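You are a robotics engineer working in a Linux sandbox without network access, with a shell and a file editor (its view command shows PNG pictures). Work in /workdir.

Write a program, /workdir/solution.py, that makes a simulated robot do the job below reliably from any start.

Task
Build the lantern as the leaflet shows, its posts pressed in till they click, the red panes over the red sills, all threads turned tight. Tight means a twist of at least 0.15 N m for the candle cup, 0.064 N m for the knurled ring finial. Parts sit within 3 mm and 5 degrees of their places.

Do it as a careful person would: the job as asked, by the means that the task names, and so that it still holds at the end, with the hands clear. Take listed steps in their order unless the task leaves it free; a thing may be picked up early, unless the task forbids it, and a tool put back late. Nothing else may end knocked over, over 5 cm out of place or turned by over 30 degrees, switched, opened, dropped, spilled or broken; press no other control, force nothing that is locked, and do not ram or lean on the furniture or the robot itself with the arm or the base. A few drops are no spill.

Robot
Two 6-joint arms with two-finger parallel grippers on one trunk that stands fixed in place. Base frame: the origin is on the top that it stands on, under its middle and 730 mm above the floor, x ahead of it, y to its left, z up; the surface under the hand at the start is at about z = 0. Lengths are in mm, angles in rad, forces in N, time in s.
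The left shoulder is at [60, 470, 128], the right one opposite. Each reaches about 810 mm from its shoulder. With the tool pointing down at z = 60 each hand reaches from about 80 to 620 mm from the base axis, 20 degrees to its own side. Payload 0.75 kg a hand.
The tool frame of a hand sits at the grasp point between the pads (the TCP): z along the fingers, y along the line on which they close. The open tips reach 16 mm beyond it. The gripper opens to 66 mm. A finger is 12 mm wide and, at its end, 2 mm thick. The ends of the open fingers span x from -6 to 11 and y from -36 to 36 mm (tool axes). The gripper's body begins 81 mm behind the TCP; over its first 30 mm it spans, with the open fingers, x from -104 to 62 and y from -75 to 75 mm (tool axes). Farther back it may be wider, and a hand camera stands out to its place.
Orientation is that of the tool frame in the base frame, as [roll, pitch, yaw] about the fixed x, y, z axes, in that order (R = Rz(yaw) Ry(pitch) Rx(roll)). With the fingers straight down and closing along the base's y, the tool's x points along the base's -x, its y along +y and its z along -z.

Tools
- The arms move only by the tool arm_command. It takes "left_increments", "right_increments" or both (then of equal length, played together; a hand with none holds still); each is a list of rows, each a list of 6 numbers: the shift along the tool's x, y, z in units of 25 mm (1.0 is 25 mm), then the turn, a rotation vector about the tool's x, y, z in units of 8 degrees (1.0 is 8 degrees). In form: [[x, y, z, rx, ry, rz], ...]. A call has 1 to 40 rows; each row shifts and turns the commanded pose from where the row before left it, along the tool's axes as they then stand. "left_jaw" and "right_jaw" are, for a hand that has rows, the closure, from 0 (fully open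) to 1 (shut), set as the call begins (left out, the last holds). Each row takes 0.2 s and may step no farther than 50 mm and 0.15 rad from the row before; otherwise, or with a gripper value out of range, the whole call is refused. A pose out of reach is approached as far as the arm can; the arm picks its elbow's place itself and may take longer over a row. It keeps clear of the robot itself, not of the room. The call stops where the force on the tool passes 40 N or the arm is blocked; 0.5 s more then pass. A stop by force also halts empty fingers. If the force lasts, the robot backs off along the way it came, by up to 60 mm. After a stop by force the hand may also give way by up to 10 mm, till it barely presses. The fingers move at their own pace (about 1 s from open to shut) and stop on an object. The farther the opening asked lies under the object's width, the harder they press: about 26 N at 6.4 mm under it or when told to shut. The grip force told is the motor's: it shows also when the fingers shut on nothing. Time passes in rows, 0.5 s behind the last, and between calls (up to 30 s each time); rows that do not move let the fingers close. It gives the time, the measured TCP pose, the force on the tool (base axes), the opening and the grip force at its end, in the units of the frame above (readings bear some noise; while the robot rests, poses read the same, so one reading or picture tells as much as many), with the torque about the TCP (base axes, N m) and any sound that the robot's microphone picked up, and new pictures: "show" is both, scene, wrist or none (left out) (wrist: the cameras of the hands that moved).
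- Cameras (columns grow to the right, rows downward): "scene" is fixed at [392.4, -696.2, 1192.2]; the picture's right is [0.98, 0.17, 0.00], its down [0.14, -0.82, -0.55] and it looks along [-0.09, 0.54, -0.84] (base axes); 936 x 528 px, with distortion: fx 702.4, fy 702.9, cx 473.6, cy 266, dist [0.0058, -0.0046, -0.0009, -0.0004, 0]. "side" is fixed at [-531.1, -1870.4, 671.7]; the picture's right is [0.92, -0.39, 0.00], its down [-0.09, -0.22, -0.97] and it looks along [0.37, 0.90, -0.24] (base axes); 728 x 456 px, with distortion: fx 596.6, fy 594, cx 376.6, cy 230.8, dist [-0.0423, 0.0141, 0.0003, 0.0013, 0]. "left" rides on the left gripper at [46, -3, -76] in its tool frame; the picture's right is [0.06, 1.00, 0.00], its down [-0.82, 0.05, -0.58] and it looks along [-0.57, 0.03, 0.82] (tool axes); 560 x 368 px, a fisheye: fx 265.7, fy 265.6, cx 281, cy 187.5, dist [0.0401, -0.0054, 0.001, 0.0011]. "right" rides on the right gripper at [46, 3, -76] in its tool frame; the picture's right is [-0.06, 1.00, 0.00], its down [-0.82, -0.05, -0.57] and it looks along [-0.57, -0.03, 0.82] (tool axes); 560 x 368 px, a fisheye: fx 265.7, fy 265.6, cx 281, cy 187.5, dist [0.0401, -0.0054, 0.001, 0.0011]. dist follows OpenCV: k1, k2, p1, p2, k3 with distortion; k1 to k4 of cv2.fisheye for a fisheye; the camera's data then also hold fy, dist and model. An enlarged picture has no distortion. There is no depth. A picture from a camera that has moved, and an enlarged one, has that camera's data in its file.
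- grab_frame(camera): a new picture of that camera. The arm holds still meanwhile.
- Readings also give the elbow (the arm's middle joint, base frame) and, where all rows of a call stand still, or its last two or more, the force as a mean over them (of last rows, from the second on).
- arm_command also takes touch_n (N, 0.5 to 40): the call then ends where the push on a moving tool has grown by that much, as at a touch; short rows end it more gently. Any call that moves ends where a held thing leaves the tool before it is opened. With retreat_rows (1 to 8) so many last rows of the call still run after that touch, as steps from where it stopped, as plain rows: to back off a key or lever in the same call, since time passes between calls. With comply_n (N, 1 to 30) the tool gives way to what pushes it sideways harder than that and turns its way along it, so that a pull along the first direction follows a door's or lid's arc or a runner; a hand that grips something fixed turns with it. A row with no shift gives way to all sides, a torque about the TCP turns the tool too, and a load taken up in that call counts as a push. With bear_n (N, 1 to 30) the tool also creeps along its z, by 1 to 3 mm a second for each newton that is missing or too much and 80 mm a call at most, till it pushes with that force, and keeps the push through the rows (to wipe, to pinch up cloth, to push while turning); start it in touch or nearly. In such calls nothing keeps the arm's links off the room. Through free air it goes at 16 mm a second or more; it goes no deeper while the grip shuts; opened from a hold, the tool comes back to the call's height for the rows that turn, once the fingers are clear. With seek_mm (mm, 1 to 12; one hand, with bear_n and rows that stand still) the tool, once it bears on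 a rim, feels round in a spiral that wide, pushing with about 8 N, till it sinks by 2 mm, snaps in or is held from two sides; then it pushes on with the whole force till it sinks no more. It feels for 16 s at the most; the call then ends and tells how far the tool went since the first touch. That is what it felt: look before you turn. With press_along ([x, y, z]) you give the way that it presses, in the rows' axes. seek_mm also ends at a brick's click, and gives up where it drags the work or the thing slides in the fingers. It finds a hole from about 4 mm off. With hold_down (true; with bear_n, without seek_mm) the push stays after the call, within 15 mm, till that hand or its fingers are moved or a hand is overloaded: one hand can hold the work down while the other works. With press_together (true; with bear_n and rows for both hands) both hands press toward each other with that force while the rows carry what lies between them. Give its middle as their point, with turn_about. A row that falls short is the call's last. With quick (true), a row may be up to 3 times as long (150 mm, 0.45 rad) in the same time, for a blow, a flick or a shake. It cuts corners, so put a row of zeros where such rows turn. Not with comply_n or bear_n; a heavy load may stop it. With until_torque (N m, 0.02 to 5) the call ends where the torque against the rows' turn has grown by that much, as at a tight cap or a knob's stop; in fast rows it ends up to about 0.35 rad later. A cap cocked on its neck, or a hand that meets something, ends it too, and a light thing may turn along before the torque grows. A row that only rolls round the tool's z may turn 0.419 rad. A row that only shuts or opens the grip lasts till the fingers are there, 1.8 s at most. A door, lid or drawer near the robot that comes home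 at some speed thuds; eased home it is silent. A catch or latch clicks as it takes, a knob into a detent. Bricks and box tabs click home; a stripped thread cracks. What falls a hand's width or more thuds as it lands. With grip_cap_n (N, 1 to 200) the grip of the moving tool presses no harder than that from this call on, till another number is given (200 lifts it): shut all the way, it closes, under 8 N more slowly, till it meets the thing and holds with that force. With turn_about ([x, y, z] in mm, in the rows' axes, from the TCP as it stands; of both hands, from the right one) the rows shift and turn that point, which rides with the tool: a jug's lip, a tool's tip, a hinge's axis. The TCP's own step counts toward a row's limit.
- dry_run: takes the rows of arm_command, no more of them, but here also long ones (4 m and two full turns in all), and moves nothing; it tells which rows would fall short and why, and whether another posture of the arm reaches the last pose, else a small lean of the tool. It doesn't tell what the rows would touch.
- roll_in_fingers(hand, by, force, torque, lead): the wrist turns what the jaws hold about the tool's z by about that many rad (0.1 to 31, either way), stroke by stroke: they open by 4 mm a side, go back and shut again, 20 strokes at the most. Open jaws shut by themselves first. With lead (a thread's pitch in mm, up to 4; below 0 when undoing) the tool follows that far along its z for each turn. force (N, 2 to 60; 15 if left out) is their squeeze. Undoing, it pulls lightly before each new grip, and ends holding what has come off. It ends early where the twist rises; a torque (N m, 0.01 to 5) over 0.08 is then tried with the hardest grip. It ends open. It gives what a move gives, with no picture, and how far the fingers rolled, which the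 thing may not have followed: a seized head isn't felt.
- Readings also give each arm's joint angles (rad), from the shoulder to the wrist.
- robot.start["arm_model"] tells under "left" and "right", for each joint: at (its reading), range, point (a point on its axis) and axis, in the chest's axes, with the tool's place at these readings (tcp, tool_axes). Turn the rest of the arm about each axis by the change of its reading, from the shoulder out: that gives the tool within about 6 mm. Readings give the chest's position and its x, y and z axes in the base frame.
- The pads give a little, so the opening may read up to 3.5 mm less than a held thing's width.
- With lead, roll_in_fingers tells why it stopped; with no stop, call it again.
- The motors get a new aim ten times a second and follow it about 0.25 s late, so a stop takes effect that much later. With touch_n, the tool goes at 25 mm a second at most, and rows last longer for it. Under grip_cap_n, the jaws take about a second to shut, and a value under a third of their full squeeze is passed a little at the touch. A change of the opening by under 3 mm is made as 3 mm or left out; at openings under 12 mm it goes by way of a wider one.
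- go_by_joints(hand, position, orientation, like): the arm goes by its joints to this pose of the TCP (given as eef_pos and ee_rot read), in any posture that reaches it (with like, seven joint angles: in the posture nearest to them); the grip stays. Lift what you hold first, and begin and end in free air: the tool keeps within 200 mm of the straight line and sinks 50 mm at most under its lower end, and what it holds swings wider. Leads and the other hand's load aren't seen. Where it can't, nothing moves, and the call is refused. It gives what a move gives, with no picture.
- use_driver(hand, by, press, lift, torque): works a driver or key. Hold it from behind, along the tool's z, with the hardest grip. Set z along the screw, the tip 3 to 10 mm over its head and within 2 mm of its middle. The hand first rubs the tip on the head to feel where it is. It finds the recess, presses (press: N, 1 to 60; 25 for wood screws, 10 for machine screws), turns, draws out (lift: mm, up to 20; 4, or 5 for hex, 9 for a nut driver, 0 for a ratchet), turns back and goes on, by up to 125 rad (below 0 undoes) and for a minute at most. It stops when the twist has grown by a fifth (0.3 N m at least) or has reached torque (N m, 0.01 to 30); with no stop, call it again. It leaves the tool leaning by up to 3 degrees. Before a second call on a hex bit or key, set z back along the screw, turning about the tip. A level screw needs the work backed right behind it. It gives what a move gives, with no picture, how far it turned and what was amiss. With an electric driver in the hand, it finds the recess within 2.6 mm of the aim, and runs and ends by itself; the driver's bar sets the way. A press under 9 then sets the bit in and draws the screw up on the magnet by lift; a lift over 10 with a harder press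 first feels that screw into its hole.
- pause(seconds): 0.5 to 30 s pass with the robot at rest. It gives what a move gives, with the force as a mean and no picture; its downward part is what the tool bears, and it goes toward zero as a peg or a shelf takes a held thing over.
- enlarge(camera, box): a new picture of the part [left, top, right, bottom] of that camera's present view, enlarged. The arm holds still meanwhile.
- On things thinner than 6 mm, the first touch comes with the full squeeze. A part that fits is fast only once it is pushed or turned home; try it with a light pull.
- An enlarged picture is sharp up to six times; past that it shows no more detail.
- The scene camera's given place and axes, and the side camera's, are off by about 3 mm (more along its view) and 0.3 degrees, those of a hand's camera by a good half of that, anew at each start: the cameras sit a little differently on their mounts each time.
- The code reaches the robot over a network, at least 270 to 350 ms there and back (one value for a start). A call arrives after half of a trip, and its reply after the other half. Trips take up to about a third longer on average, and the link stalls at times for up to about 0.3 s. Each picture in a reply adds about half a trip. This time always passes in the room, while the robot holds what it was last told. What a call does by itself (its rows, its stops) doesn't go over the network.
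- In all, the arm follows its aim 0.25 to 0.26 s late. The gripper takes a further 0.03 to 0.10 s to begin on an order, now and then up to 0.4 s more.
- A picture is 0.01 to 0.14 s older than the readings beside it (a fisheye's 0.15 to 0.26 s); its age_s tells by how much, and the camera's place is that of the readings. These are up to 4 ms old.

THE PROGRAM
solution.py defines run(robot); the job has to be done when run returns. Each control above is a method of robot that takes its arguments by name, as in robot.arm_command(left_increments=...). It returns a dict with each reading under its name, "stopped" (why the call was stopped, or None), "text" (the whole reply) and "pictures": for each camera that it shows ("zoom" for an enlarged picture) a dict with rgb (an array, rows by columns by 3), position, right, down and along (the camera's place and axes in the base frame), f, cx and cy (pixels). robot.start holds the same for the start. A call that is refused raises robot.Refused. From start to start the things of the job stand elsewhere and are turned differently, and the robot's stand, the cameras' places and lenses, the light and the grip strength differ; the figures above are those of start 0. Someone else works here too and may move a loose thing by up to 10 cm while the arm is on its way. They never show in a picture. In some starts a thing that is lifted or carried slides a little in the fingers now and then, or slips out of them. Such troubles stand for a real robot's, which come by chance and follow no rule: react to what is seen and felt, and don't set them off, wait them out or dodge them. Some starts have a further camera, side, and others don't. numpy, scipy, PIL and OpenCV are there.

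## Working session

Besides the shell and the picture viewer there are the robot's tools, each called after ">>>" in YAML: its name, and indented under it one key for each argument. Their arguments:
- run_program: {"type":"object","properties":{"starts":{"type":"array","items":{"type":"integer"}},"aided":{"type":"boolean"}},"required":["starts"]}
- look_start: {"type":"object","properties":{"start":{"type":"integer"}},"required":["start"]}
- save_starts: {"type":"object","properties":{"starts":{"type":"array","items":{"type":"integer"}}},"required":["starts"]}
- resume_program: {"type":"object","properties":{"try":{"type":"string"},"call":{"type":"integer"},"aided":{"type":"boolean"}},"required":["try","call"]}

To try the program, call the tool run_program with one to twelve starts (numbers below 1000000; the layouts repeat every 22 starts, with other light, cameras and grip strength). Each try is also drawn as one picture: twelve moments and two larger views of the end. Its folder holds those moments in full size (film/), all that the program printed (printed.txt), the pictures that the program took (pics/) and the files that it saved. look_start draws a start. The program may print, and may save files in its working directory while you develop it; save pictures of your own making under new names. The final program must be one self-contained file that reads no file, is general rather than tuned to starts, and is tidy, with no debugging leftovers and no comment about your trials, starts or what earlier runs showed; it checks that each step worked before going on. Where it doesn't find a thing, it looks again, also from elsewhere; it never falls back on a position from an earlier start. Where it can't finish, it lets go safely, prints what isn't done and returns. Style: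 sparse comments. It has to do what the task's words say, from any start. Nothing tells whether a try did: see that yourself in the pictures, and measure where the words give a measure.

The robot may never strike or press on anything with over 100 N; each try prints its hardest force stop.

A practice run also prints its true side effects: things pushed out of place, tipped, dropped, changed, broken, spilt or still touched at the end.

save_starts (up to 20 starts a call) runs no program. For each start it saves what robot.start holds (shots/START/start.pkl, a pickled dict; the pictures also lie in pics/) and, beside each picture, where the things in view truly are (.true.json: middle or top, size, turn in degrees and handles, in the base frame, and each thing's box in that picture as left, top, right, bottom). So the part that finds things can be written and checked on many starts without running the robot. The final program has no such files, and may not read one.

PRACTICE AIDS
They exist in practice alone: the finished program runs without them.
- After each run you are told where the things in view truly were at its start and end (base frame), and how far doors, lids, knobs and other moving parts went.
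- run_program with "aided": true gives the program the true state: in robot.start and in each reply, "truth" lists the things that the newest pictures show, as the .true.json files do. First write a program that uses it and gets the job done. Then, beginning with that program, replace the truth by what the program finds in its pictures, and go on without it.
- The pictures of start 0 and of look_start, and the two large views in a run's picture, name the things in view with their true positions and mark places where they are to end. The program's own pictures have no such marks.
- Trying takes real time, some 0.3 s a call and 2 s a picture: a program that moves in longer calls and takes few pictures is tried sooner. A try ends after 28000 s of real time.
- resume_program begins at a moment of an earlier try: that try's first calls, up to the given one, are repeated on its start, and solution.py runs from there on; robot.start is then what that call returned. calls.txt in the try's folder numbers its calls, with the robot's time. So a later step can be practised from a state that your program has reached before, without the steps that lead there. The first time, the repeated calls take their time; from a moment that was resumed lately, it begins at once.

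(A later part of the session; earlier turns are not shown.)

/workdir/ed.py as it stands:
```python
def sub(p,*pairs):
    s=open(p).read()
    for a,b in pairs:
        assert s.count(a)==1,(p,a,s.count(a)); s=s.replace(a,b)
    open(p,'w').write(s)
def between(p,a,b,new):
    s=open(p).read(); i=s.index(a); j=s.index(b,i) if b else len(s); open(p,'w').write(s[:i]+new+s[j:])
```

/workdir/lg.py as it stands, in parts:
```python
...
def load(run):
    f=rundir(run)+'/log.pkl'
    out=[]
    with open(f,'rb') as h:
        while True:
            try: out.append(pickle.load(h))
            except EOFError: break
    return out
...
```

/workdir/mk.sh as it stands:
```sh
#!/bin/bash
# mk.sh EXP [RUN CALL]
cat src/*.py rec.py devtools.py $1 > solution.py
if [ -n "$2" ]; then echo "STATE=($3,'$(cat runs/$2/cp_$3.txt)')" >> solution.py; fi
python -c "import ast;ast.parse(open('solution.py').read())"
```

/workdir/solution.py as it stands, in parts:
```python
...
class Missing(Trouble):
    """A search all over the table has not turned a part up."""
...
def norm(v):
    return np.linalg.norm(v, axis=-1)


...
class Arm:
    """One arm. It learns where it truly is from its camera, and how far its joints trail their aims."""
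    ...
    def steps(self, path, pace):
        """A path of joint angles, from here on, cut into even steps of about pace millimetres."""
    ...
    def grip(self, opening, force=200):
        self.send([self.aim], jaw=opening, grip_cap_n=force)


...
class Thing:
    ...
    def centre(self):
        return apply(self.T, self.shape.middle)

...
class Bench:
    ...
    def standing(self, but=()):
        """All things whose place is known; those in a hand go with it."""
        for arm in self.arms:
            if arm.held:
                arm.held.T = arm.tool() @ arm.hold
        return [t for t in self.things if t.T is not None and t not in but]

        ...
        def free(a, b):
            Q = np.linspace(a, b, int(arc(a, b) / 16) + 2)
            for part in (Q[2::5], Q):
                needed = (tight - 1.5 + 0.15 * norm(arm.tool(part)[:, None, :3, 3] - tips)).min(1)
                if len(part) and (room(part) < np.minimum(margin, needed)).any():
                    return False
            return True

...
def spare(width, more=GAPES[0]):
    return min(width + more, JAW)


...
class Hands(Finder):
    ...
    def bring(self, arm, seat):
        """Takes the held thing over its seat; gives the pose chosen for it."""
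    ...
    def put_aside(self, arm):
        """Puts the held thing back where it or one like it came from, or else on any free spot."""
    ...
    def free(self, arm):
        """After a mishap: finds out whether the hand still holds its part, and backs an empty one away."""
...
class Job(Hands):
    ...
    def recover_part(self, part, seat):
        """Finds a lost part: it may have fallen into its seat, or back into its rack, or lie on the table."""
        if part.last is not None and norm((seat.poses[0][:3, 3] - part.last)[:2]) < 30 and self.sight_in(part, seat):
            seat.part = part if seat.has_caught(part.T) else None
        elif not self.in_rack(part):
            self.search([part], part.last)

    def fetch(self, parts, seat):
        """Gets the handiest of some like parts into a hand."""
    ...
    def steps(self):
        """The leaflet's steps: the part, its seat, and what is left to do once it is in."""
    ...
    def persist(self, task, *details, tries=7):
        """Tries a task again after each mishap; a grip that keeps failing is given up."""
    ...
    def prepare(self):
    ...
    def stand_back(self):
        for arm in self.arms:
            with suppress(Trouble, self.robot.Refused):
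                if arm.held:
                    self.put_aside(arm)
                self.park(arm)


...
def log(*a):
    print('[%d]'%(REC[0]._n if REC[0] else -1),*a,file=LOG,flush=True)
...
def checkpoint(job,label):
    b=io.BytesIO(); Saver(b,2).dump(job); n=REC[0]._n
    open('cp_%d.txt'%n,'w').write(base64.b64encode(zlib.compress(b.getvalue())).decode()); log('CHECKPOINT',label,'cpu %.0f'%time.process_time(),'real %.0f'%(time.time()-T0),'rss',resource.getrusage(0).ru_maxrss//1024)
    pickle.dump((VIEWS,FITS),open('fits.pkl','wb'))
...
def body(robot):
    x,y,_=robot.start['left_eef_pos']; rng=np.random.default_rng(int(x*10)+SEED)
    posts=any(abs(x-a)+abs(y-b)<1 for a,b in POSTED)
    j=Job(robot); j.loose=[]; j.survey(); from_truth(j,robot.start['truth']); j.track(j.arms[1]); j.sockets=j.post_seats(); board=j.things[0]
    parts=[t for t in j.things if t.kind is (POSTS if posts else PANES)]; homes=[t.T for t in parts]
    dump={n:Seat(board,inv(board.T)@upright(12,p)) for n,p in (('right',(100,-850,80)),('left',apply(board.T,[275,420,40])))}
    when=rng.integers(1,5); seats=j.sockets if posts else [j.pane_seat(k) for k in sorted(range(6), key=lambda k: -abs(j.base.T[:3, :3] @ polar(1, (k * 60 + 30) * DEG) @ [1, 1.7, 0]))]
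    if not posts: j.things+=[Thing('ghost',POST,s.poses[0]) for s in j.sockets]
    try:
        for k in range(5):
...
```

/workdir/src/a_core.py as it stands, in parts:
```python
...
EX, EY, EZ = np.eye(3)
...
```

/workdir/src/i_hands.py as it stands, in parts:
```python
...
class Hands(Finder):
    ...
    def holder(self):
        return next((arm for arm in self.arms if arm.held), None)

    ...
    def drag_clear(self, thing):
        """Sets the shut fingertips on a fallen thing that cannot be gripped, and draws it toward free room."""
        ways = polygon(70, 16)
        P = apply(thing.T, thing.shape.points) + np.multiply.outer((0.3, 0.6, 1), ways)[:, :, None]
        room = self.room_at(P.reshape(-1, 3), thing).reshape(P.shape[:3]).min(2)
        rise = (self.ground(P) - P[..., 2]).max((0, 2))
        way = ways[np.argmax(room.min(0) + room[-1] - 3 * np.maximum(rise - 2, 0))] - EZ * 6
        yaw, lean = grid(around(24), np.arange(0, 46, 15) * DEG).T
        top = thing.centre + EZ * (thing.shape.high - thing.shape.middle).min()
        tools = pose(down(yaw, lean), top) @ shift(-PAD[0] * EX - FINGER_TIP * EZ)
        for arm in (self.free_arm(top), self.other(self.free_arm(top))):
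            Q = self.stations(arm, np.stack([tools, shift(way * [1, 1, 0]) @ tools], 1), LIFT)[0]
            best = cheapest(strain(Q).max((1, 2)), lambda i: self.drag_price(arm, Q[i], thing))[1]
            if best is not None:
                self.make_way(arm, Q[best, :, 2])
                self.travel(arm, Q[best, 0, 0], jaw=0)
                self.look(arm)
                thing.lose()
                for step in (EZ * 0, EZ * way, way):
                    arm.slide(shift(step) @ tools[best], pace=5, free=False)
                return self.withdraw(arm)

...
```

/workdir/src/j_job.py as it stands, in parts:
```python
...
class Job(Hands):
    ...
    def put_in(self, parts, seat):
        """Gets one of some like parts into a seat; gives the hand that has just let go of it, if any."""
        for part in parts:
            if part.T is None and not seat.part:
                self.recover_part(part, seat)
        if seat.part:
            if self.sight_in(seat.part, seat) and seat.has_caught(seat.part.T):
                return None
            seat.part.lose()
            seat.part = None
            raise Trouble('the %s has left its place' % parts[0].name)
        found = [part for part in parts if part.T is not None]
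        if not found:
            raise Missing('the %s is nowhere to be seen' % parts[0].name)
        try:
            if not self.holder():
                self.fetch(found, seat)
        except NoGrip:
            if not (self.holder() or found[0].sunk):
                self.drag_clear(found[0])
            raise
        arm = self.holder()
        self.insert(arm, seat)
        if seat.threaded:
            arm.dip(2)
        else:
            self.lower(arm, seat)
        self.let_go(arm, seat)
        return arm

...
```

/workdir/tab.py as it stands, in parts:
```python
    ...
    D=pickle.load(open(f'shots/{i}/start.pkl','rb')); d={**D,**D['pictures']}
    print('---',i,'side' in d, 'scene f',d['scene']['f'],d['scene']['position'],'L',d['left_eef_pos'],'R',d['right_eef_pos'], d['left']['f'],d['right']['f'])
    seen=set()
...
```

```bash
cd /workdir && export OMP_NUM_THREADS=1 OPENBLAS_NUM_THREADS=1 && python - <<'E'
from ed import sub
sub('src/i_hands.py',('''        top = thing.centre + EZ * (thing.shape.high - thing.shape.middle).min()
''','''        top = thing.centre + EZ / np.abs(thing.T[2, :3] / (thing.shape.high - thing.shape.middle)).max()
'''))
sub('src/j_job.py',('''            if not (self.holder() or found[0].sunk):
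''','''            if not (self.holder() or found[0].sunk or found[0].last is None):
'''))
E
awk 'length>120' src/*.py; cat dev.py | head -40; python sim.py 0 5; cat src/d_parts.py | sed -n 1,150p
```

```text
import glob,sys,json,pickle,time
from scipy import optimize,ndimage
for _f in sorted(glob.glob('/workdir/src/*.py')): exec(compile(open(_f).read(),_f,'exec'))
def rays(self, uv):
    uv = np.asarray(uv, float)
    flat = uv.reshape(-1, 1, 2)
    K = np.array([[self.f[0], 0, self.c[0]], [0, self.f[1], self.c[1]], [0, 0, 1]])
    if self.kind == 'fisheye':
        xy = cv2.fisheye.undistortPoints(flat, K, self.dist)
    else:
        xy = cv2.undistortPoints(flat, K, self.dist if self.kind else None)
    d = np.c_[xy.reshape(-1, 2), np.ones(len(flat))] @ self.T[:3, :3].T
    return unit(d).reshape(uv.shape[:-1] + (3,))

def on_plane(self, uv, z):
    d = self.rays(uv)
    return self.T[:3, 3] + d * ((z - self.T[2, 3]) / d[..., 2:])

View.rays,View.on_plane=rays,on_plane
from lg import *; from mont import *
np.set_printoptions(precision=2,suppress=True,linewidth=200)
def draw(view,things,others=(),k=1,crop=False,step=3,col=(255,255,0)):
    im=np.ascontiguousarray(view.rgb[...,::-1]); im=cv2.resize(im,None,fx=k,fy=k,interpolation=cv2.INTER_CUBIC); A=[]
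    for s,T in things:
        P,D,w=outline(view,s,T,list(things)+list(others),step)
        if not len(P): continue
        uv=(view.project(P)+.5)*k-.5; A.append(uv)
        for p in uv: cv2.circle(im,(int(p[0]*16),int(p[1]*16)),8,col,-1,cv2.LINE_AA,4)
    if crop and A:
        A=np.vstack(A); lo=np.maximum(A.min(0)-25,0).astype(int); hi=(A.max(0)+25).astype(int); im=im[lo[1]:hi[1],lo[0]:hi[0]]
    return im
def shapefit(make,p0,obs,free,iters=((6,2),(4,1.3),(3,.8),(3,.7)),psig=2.0,others=None):
    """obs: list of [view,T,sigma6]; joint fit of shape parameters and one pose a view"""
    p=dict(p0); n=len(free)
    for reach,width in iters:
        sh=make(**p); shs=[make(**{**p,k:p[k]+.05}) for k in free]; rows=[]
        for i,o in enumerate(obs):
            v,T,sg=o[:3]; eye=apply(inv(T),v.T[:3,3]); P,D,w=outline(v,sh,T,o[3] if len(o)>3 else (),4)
            S=sh.segments(eye); Po=apply(inv(T),P); A=S[:,:3]; d=S[:,3:6]-A
            t=np.clip(((Po[:,None]-A)*d).sum(2)/np.maximum((d*d).sum(1),1e-9),0,1); e=np.linalg.norm(A+t[...,None]*d-Po[:,None],axis=2)+(S[:,6]<=0)*9; ix=e.argmin(1); t=t[np.arange(len(ix)),ix][:,None]
 0 2s|l20....... (l0/4.8)|r30...|l20...|l20...|l20...|l20...|l20...|l20...|l30..... v0|l50.... v6|l30.... v0|l60.... v11|r40.... v0|r60.... v11|l0...|l20...|r70....... (l0/4.8) (l0 [ 0.3 -0.4 -1.9]) 33s
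 5 l100 @[194. -14.  14.  -0.] 56s|l10....... (l0/4.8)|r20...|l20...|l20...|l20...|l20...|l20...|l20...|l40.... v0|l60.... v11|r30.... v0|r50.... v6|r40.... v0|r50.... v6|l0...|l20...|r80....... (l30/2.2) (l20 [ 0.3 -0.4 -2.1]) 95s


# ---------------------------------------------------------------- the kit's parts (mm)

BOARD_TOP = 10.0
POST_CIRCLE, SOCKET_FLOOR, SOCKET_TOP, SILL_TOP, STUD_TOP = 68.0, 8.0, 21.0, 24.0, 16.4
SILL_CIRCLE = POST_CIRCLE * np.cos(30 * DEG)
POST_FOOT, POST_LENGTH, POST_SHOULDER = 10.0, 125.0, 116.0
PANE_HALF, PANE_HEIGHT = 29.0, 100.0
DOME_PLATE, DOME_NECK, DOME_STUD = 7.0, 85.0, 93.0
CUP_FOOT, RING_SEAT, DOME_SEAT = 8.8, 126.4, 128.2
POST_HOLES = [(x, y) for y in (165, 225, 285) for x in (-50, -115)]
PANE_SLOTS = [(x, y) for y in (-200, -290) for x in (60, -15, -90)]
POST_RACK, PANE_RACK = (-82.5, 225, 57.5, 85, 12), (-15, -245, 95, 85, 20)


def board_shape():
    s = Shape(0.95)
    s.prism(rectangle(165, 410, -BOARD_TOP), rectangle(165, 410), 0.5, 0, 0.2)
    s.loop(rectangle(161, 406))
    for x, y, dx, dy, h in (POST_RACK, PANE_RACK):
        s.prism(rectangle(dx, dy) + [x, y, 0], rectangle(dx, dy, h) + [x, y, 0], 1, 0.5, 0.3)
    return s.done(500)


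def base_shape():
    s = Shape()
    s.prism(polygon(89.5, 6), polygon(89.5, 6, 4), 1, 0, 0.4)
    s.prism(polygon(83.2, 6, 4), polygon(83.2, 6, SOCKET_FLOOR), 0.4, 0, 0)
    for k in range(6):
        at = polar(POST_CIRCLE, k * 60 * DEG)
        corners = [polygon(r, 6, z, 30 * DEG, at) for r in (13.36, 8.24) for z in (SOCKET_FLOOR, SOCKET_TOP)]
        s.loop(corners[1])
        s.loop(corners[3], 1.5)
        for j in range(6):
            s.solid(np.vstack([c[[j - 1, j]] for c in corners]))
            s.line(corners[0][j], corners[1][j], 0.4)
        T = pose(rz((k * 60 + 30) * DEG)) @ shift(EX * SILL_CIRCLE)
        s.prism(apply(T, rectangle(4.85, 22.4, SOCKET_FLOOR)), apply(T, rectangle(4.85, 22.4, SILL_TOP)), 1, 0, 0)
    s.wall([(3, SOCKET_FLOOR), (3, STUD_TOP - 1)])
    s.circle(2, STUD_TOP)
    return s.done(500)


def post_shape():
    s = Shape()
    s.prism(polygon(7.9, 6, 0, 30 * DEG), polygon(7.9, 6, 12, 30 * DEG), 0, 0.5, 0.5)
    s.wall([(10.5, 12), (10.5, 13.5)], 0)
    s.circle(10.5, 13.5, 1.5)
    s.wall([(4.6, 13.5), (4.6, 110)], 0)
    s.wall([(3, POST_SHOULDER), (3, 121)])
    s.wall([(3, 121), (0.8, POST_LENGTH)])
    for k in range(6):
        T = pose(rz((k * 60 + 30) * DEG))

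        def pair(x, y, z):
            return [apply(T @ pose(rz(-side * 30 * DEG)), [x, side * y, z]) for side in (-1, 1)]
        low, high, top = pair(9.18, 1.56, 13.5), pair(9.18, 1.56, 109.6), pair(9.2, 2.95, POST_SHOULDER)
        ridge, tip = apply(T, [[9.67, 0, 13.5], [9.67, 0, POST_SHOULDER]]), apply(T, [5.9, 0, POST_SHOULDER])
        s.solid(np.vstack([low, high, top, ridge, tip, pair(4.6, 1.56, 13.5), pair(4.6, 1.56, 109.6)]))
        s.line(*ridge, 0.5)
        for a, b, c in zip(low, high, top):
            s.line(a, b)
            s.line(b, c)
        s.loop([ridge[1], top[0], tip, top[1]], 1.5)
    return s.done()


def pane_shape():
    s = Shape(0.87)
    s.prism(rectangle(1, PANE_HALF), rectangle(1, PANE_HALF, PANE_HEIGHT), 1, 1, 1)
    return s.done()


def ring_shape():
    s = Shape()
    for k in range(6):
        at = polar(POST_CIRCLE, k * 60 * DEG)
        s.wall([(9.8, 0), (9.8, 9)], 0.5, at=at)
        s.circle(3.75, 9, 2, at)
        T = pose(rz((k * 60 + 30) * DEG))
        s.solid(apply(T, [[x, y * x * 0.577, z] for x in (53.25, 64.6) for y in (-1, 1) for z in (0, 9)]))
        for z, weight in ((9, 1), (0, 0.4)):
            arc = polar(9.8, (k * 60 + np.linspace(-85, 85, 14)) * DEG, z) + at
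            for a, b in zip(arc[:-1], arc[1:]):
                s.line(a, b, weight)
            for x in (53.25, 64.6):
                s.line(apply(T, [x, -25, z]), apply(T, [x, 25, z]), weight)
    return s.done()


def dome_shape():
    s = Shape()
    s.prism(polygon(74, 6, DOME_PLATE), polygon(74, 6, 9.6), 1, 0, 0.7)
    s.wall([(47, 9.6), (49.6, 20), (51, 29), (47.7, 38), (41.3, 48), (27.2, 58), (14.3, 65.5)], 0.6)
    s.wall([(11.9, 68), (11.9, DOME_NECK)])
    s.wall([(3, DOME_NECK), (3, DOME_STUD - 1)])
    for r, z, weight in ((47.3, 9.6, 0.4), (38.85, 50.4, 0.6), (14.3, 65.5, 0.6), (11.9, 68, 0.6),
                         (11.9, DOME_NECK, 1.5), (2, DOME_STUD, 1.5)):
        s.circle(r, z, weight)
    return s.done()


def cup_shape():
    s = Shape()
    for r, z, weight in ((22.5, 30, 1.5), (20.1, 30, 1.5), (21.55, 12, 0.7), (11, 0, 0.4)):
        s.circle(r, z, weight)
    s.wall([(21.55, 12), (21.55, 28)], 0.7, solid=False)
    s.wall([(11, 0), (11, 12)], 0.5)
    s.wall([(21.55, 12), (21.55, 14)], 0)
    corners = [polygon(r, 12, z) for r in (21.7, 20.7) for z in (12, 30)]
    for j in range(12):
        s.solid(np.vstack([c[[j - 1, j]] for c in corners]))
    return s.done()


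def candle_shape(body=1.0):
    s = Shape()
    s.wall([(18, 2), (18, 44.5)], body)
    s.wall([(16, 0), (18, 2)], 0)
    s.wall([(18, 44.5), (16.5, 45.7)], 0)
    for r, z, weight in ((17.8, 45, 1), (18, 2, 0.5), (16, 0, 0.7)):
        s.circle(r, z, weight * body)
    s.tube([EZ * 46.5, EZ * 52], 0.7, 1 - body)
    return s.done()


def finial_shape(loop_weight=1.0, pass_mark=0.83):
    s = Shape(pass_mark)
    s.wall([(12, 0), (12, 12.85)])
    s.wall([(12, 12.85), (4, 16)], 0)
    for r, z in ((12, 0), (12, 12.85), (4, 0)):
        s.circle(r, z)
    a = np.linspace(-60, 240, 25) * DEG
    loop = np.c_[11.75 * np.cos(a), 0 * a, 27.6 + 11.75 * np.sin(a)]
    s.tube(loop, 2.4, loop_weight)
    for ends in zip(loop[:-3:3], loop[3::3]):
        s.solid(np.vstack([p + 1.6 * np.r_[np.eye(3), -np.eye(3)] for p in ends]))
    return s.done()


BOARD, BASE, POST, PANE, RING = board_shape(), base_shape(), post_shape(), pane_shape(), ring_shape()
DOME, CUP, CANDLE, FINIAL = dome_shape(), cup_shape(), candle_shape(), finial_shape()
WICK, KNURL = candle_shape(0), finial_shape(0, 0.9)
```

```bash
cd /workdir && export OMP_NUM_THREADS=1 OPENBLAS_NUM_THREADS=1 && python - <<'E'
import pickle
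K=[132, 134, 137, 141, 144, 145, 146, 148, 150, 153, 135, 139]
S=[pickle.load(open('shots/%d/start.pkl'%k,'rb')) for k in K]
ids=[[float(v) for v in list(s['left_eef_pos'][:2])+list(s['right_eef_pos'][:2])] for s in S]
print(ids)
open('exp18.py','w').write('''
LIMIT=8300
IDS=%s
OUT=[]; DROP=[]; RNG=[None]
def note(s): OUT.append('%%d:%%s'%%(REC[0]._n,str(s).replace('the ','')[:30]))
_sills=Job.sort_sills
Job.sort_sills=lambda s:_sills(s) if s.first_red is None else None
def tell(name,tag='TRUTH'):
    r=REC[0].grab_frame(camera='scene')
    log(tag,[(t['name'],np.round(t['centre']).tolist(),t.get('yaw'),t.get('tilt')) for t in r.get('truth',[]) if name.split()[-1] in t['name']])
class Cut(Exception): pass
def drop(j,arm,seat):
    rng=RNG[0]; name=arm.held.name; far=0 if rng.uniform()<.25 else rng.uniform(2,15); T=arm.held.T
    def follow(path,pace=26,**k):
        Q=arm.steps(path,pace); Arm.follow(arm,Q[1:max(min(int(far)+2,len(Q)-2),2)],pace,**k); raise Cut()
    if far:
        arm.follow=follow
        try: j.bring(arm,seat)
        except Cut: pass
        finally: del arm.follow
    j.standing(); log('DROP',name,arm.held.centre.round(),arm.held.T[:3,2].round(2)); note('D'+name.split()[-1][:3]+'%%d'%%arm.held.centre[2])
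    arm.grip(spare(arm.opening,10))
    with suppress(Trouble): arm.grip(0)
    j.free(arm); tell(name); checkpoint(j,'fallen')
def get(j,name,seat,drag=False):
    parts=[t for t in j.things if t.name==name and not t.placed]
    try:
        for part in parts:
            if part.T is None:
                j.recover_part(part,seat)
                if DROP and part.T is not None and not part.sunk:
                    DROP.pop(); log('DRAG'); note('drag'); j.drag_clear(part); tell(name); j.recover_part(part,seat)
        found=[p for p in parts if p.T is not None]
        if not found: raise Missing('missing')
        try:
            if not (j.holder() or seat.part): j.fetch(found,seat)
        except NoGrip:
            if not (j.holder() or found[0].sunk or found[0].last is None): log('DRAG'); j.drag_clear(found[0]); tell(name)
            raise
    except Trouble as e: note(e); raise
_mount=Job.mount
def mount(s,*a):
    try: return _mount(s,*a)
    except Trouble as e: note(e); raise
Job.mount=mount
def body(robot):
    me=int(np.argmin(norm(np.array(IDS)-np.r_[robot.start['left_eef_pos'][:2],robot.start['right_eef_pos'][:2]]))); full=me%%3==0
    RNG[0]=np.random.default_rng(me); failed=[]
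    j=Job(robot); j.prepare(); checkpoint(j,'survey')
    drops={14+me//3%%2:1,16:1} if full else {0:2,1:1,7:me%%3==1,13:me%%3==2,14:3,15:3,16:9}
    try:
        for k,(name,seat,finish) in enumerate(j.steps()):
            log('STEP',k,name); DROP[:]=[1]*(k in (7,13))
            try:
                for i in range(drops.get(k,0)):
                    if time.time()-T0>{14:5700,15:7000}.get(k,9999) and i or seat.part: break
                    j.persist(get,j,name,seat,tries=5)
                    if j.holder():
                        try: drop(j,j.holder(),seat)
                        except Trouble as e:
                            note(e)
                            for arm in j.arms: j.free(arm)
                if not full and (k in (0,1,16) or k>13 and set(failed)-{'candle','candle cup'}):
                    j.persist(get,j,name,seat,tries=5)
                    if j.holder(): note('got'); j.put_aside(j.holder())
                else: j.persist(j.mount,name,seat,finish,tries=6)
            except Trouble as e:
                failed.append(name); log('FAILED',name,e); note('FAILED'); tell(name,'END'); j.stand_back(); full=False
                if name!='post': j.things=[t for t in j.things if t.T is not None]
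            checkpoint(j,name)
        j.stand_back()
    except TimeoutError: note('time')
    finally: print(me,failed,'; '.join(OUT))
'''%ids)
E
./mk.sh exp18.py && python -c "
import solution" && python -m pyflakes solution.py 2>/dev/null | head; sed -n 1,60p src/b_view.py; sed -n 150,279p src/c_fit.py
```

```text
[[305.5, 179.5, 344.4, -85.1], [338.0, 246.8, 334.3, -117.5], [301.0, 187.8, 278.8, -81.1], [317.6, 157.2, 281.6, -70.6], [286.7, 209.1, 281.4, -71.4], [355.6, 221.4, 352.6, -32.4], [332.2, 124.3, 353.8, -223.5], [324.2, 265.5, 345.9, -78.0], [344.4, 85.4, 317.2, -157.3], [321.2, 150.5, 324.5, -141.6], [327.1, 136.5, 322.2, -147.7], [364.4, 206.2, 334.4, -118.8]]


# ---------------------------------------------------------------- pictures

class View:
    """One picture and its camera; T is the camera's pose in the base frame."""

    def __init__(self, data):
        self.rgb = data['rgb']
        self.size = np.array(self.rgb.shape[1::-1])
        self.f = np.array([data['f'], data.get('fy', data['f'])])
        self.c = np.array([data['cx'], data['cy']])
        self.kind, self.dist = data.get('model'), np.array(data.get('dist', ()), float)
        axes = np.array([data['right'], data['down'], data['along']], float).T
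        self.T = pose(rot(rotvec(axes)), data['position'])
        self.blockers = []

    def pixels(self, C):
        z = np.maximum(C[..., 2:], 1e-3)
        xy = C[..., :2] / z
        if self.kind == 'fisheye':
            r = np.maximum(np.linalg.norm(C[..., :2], axis=-1, keepdims=True), 1e-9)
            t = np.minimum(np.arctan2(r, C[..., 2:]), 1.7)
            xy = C[..., :2] / r * t * np.polyval(np.r_[self.dist[::-1], 1], t * t)
        elif self.kind:
            k1, k2, p1, p2, k3 = self.dist
            x, y = np.moveaxis(np.clip(xy, -1.3, 1.3), -1, 0)
            r2 = x * x + y * y
            g = r2 * (k1 + r2 * (k2 + r2 * k3))
            xy = xy + np.stack([x * g + 2 * p1 * x * y + p2 * (r2 + 2 * x * x),
                                y * g + 2 * p2 * x * y + p1 * (r2 + 2 * y * y)], -1)
        return xy * self.f + self.c

    def project(self, P):
        return self.pixels(apply(inv(self.T), P))

    def inside(self, uv, margin=0):
        return ((uv >= margin) & (uv <= self.size - 1 - margin)).all(-1)

    def tones(self, P):
        """The logarithms of red, green and blue at points P."""
        u, v = np.clip(np.rint(self.project(P)), 0, self.size - 1).astype(int).T
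        return np.log(self.rgb[v, u].T + 10.0)

    def scale(self, p):
        """Pixels to the millimetre at point p."""
        C = apply(inv(self.T), p)
        return self.f[0] / max(np.linalg.norm(C) if self.kind == 'fisheye' else C[2], 1)

    def box(self, points, margin=4):
        uv = self.project(points)
        lo = np.clip(uv.min(0) - margin, 0, self.size - 24)
        hi = np.clip(uv.max(0) + margin, lo + 24, self.size)
        return [int(v) for v in np.r_[lo, hi]]

def normals(view, P, D):
    uv = view.project(P)
    along = unit(view.project(P + 0.2 * D) - uv)
    return uv, along, along[..., ::-1] * [-1, 1]


def match(view, P, D, weight, motions, spread):
    """Scores many rigid motions of a set of edge points."""
    maps = edge_maps(view, spread)
    normal = normals(view, P, D)[2]
    bins = np.round(np.arctan2(normal[:, 1], normal[:, 0]) * 8 / np.pi).astype(int) % 8
    M = (inv(view.T) @ motions).astype(np.float32)
    uv = view.pixels(np.einsum('hij,nj->hni', M[:, :3, :3], P.astype(np.float32), optimize=True) + M[:, None, :3, 3])
    u, v = np.moveaxis(np.clip(np.rint(uv), 0, view.size - 1).astype(int), -1, 0)
    return (maps[bins, v, u] * view.inside(uv, 2)) @ weight / 100


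def edge_candidates(view, uv, along, normal, reach):
    """Offsets and clearness of the strongest edges across each model edge."""
    d = np.arange(-reach - 2, reach + 3)
    across = uv[:, None] + normal[:, None] * d[:, None]
    profile = sum(cv2.remap(smooth(view), (across + s * along[:, None]).astype(np.float32), None,
                            cv2.INTER_CUBIC, borderMode=cv2.BORDER_REPLICATE) for s in range(-2, 3)) / 5
    g = np.linalg.norm(profile[:, 2:] - profile[:, :-2], axis=2) * 0.7 / (profile.mean((1, 2))[:, None] + 40)
    a, b, c = g[:, :-2], g[:, 1:-1], g[:, 2:]
    offset = d[2:-2] + np.clip(0.5 * (a - c) / np.minimum(a - 2 * b + c, -1e-9), -0.5, 0.5)
    floor = 0.02 + 2 * np.percentile(g, 30)
    clear = b * b / (b * b + floor ** 2) * (b >= a) * (b > c) * (0.4 + 0.6 * b / (b.max(1, keepdims=True) + 1e-9))
    best = np.argsort(-clear, 1)[:, :2 + reach // 3]
    return np.take_along_axis(offset, best, 1), np.take_along_axis(clear, best, 1)


def motion(frame, x):
    """Rigid motions from shifts and turns along a frame's axes."""
    return frame @ pose(rot(x[..., 3:]), x[..., :3]) @ inv(frame)


def covariance(sigma):
    return np.diag(np.square(sigma)) if np.ndim(sigma) == 1 else sigma


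def carry(cov, A, B):
    """The covariance of a motion, given along the axes of frame A, along those of frame B."""
    T = inv(B) @ A
    R = T[:3, :3]
    J = np.block([[R, np.cross(T[:3, 3], R.T).T], [0 * R, R]])
    return J @ covariance(cov) @ J.T


class Fit:
    """Moves a rigid group of things, [(shape, pose)], till its edges lie on those of a picture.

    sigma says how far it may be off along and about the axes of frame: six spreads, or their covariance.
    score is the share of its edges that were met, proof the same for the direction in which fewest were."""

    def __init__(self, view, things, frame, sigma, others=(), search=True, effort=3):
        self.view, self.things, self.frame, self.others = view, things, frame, list(others)
        self.prior, self.random = np.linalg.inv(covariance(sigma)), np.random.default_rng(0)
        self.x, self.info = np.zeros(6), np.zeros((6, 6))
        self.score = self.proof = self.count = 0
        if search:
            self.search()
        for reach, width, rounds in ((14, 2.4, effort), (7, 1.4, effort // 2), (3, 0.8, 0))[not effort:]:
            self.refine(reach, width, rounds)
        self.M = motion(frame, self.x)
        self.T = self.M @ things[0][1]
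        self.centre, self.cov = apply(self.T, things[0][0].middle), np.linalg.inv(self.info + self.prior)
        self.merit = (self.score + 2 * self.proof) / 3
        self.sound = self.count > 15 and self.score + max(self.proof, 0.3) > things[0][0].pass_mark

    def samples(self, step, most):
        """Edge points, their directions and weights, and the pixels across each edge for each unit of motion."""
        view, R = self.view, self.frame[:3, :3]
        things = [(s, motion(self.frame, self.x) @ T) for s, T in self.things]
        P, D, w = map(np.concatenate, zip(*[outline(view, s, T, things + self.others, step) for s, T in things]))
        pick = self.random.permutation(len(P))[:most]
        P, D, w = P[pick], D[pick], w[pick]
        uv, _, normal = normals(view, P, D)
        g = np.stack([((view.project(P + 0.1 * e) - uv) * normal).sum(1) / 0.1 for e in np.eye(3)], 1)
        return P, D, w, np.c_[g @ R, np.cross(P - self.frame[:3, 3] - R @ self.x[:3], g) @ R]

    def scatter(self, X, cov, count):
        steps = self.random.normal(size=(count, 6)) @ np.linalg.cholesky(cov).T
        return np.vstack([X, X[self.random.integers(len(X), size=count)] + steps])

    def search(self):
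        """Tries many motions at random, from coarse to fine."""
        P, D, w, J = self.samples(6, 260)
        if len(P) < 3:
            return
        H, X, cov = J.T @ J / len(J), self.x[None], 1.7 * np.linalg.inv(self.prior)
        spread = np.sqrt(np.trace(H @ cov))
        for tolerance in [t for t in (16, 10, 6, 4) if t < 0.6 * spread] + [2.5, 2.5]:
            X = self.scatter(X, cov, 1500)
            score = match(self.view, P, D, w, motion(self.frame, X), tolerance) / w.sum()
            X = X[np.argsort(0.004 * (X @ self.prior * X).sum(1) - score)[:25]]
            cov = np.linalg.inv(H / (0.3 * tolerance) ** 2 + 4 * self.prior)
        self.x = X[0]

    def refine(self, reach, width, rounds):
        """Draws the edges to the nearest in the picture; close parallel ones mislead, hence rounds of many starts."""
        P, D, w, J = self.samples(5, 400 if rounds else 3000)
        if len(P) < 3:
            return
        uv, along, normal = normals(self.view, P, D)
        offset, clear = (np.float32(v).T[:, None] for v in edge_candidates(self.view, uv, along, normal, reach))
        squares, w, J = (J[:, :, None] * J[:, None]).reshape(len(J), -1), np.float32(w), np.float32(J)

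        def nearness(X, s):
            misses = offset - np.float32(X - self.x) @ J.T
            return clear * np.exp(np.maximum(np.float32(-0.5 / s ** 2) * misses ** 2, -30))

        X = np.array([self.x, 0 * self.x] if rounds else [self.x])
        for turn in range(max(rounds, 1)):
            cov = np.linalg.inv(squares.mean(0).reshape(6, 6) * ((4 + 2 * turn) / reach) ** 2 + self.prior)
            X = self.scatter(X, cov, 60 * bool(rounds))
            for s in np.geomspace(width, 0.5 * width, 6):
                near = nearness(X, s)
                found = near.sum(0) + 1e-12
                k = w * found / (found + 0.12) / (12 * s * s)
                info = (k @ squares).reshape(-1, 6, 6)
                pull = (k * (near * offset).sum(0) / found) @ J - self.prior @ self.x
                X = self.x + np.linalg.solve(info + self.prior, pull[..., None])[..., 0]
            met = np.minimum(1.5 * nearness(X, 1.0).max(0), 1)
            order = np.unique(np.round((X @ self.prior * X).sum(1) - met @ w / 3, 1), return_index=True)[1]
            X, met, self.info = X[order[:6]], met[order[0]], info[order[0]]
        self.x, self.score, self.count = X[0], met @ w / w.sum(), len(w)
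        sectors = w[:, None] * np.cos(heading(normal)[:, None] - around(6) / 2) ** 8
        self.proof = (met @ sectors / (sectors.sum(0) + 2)).min()
```

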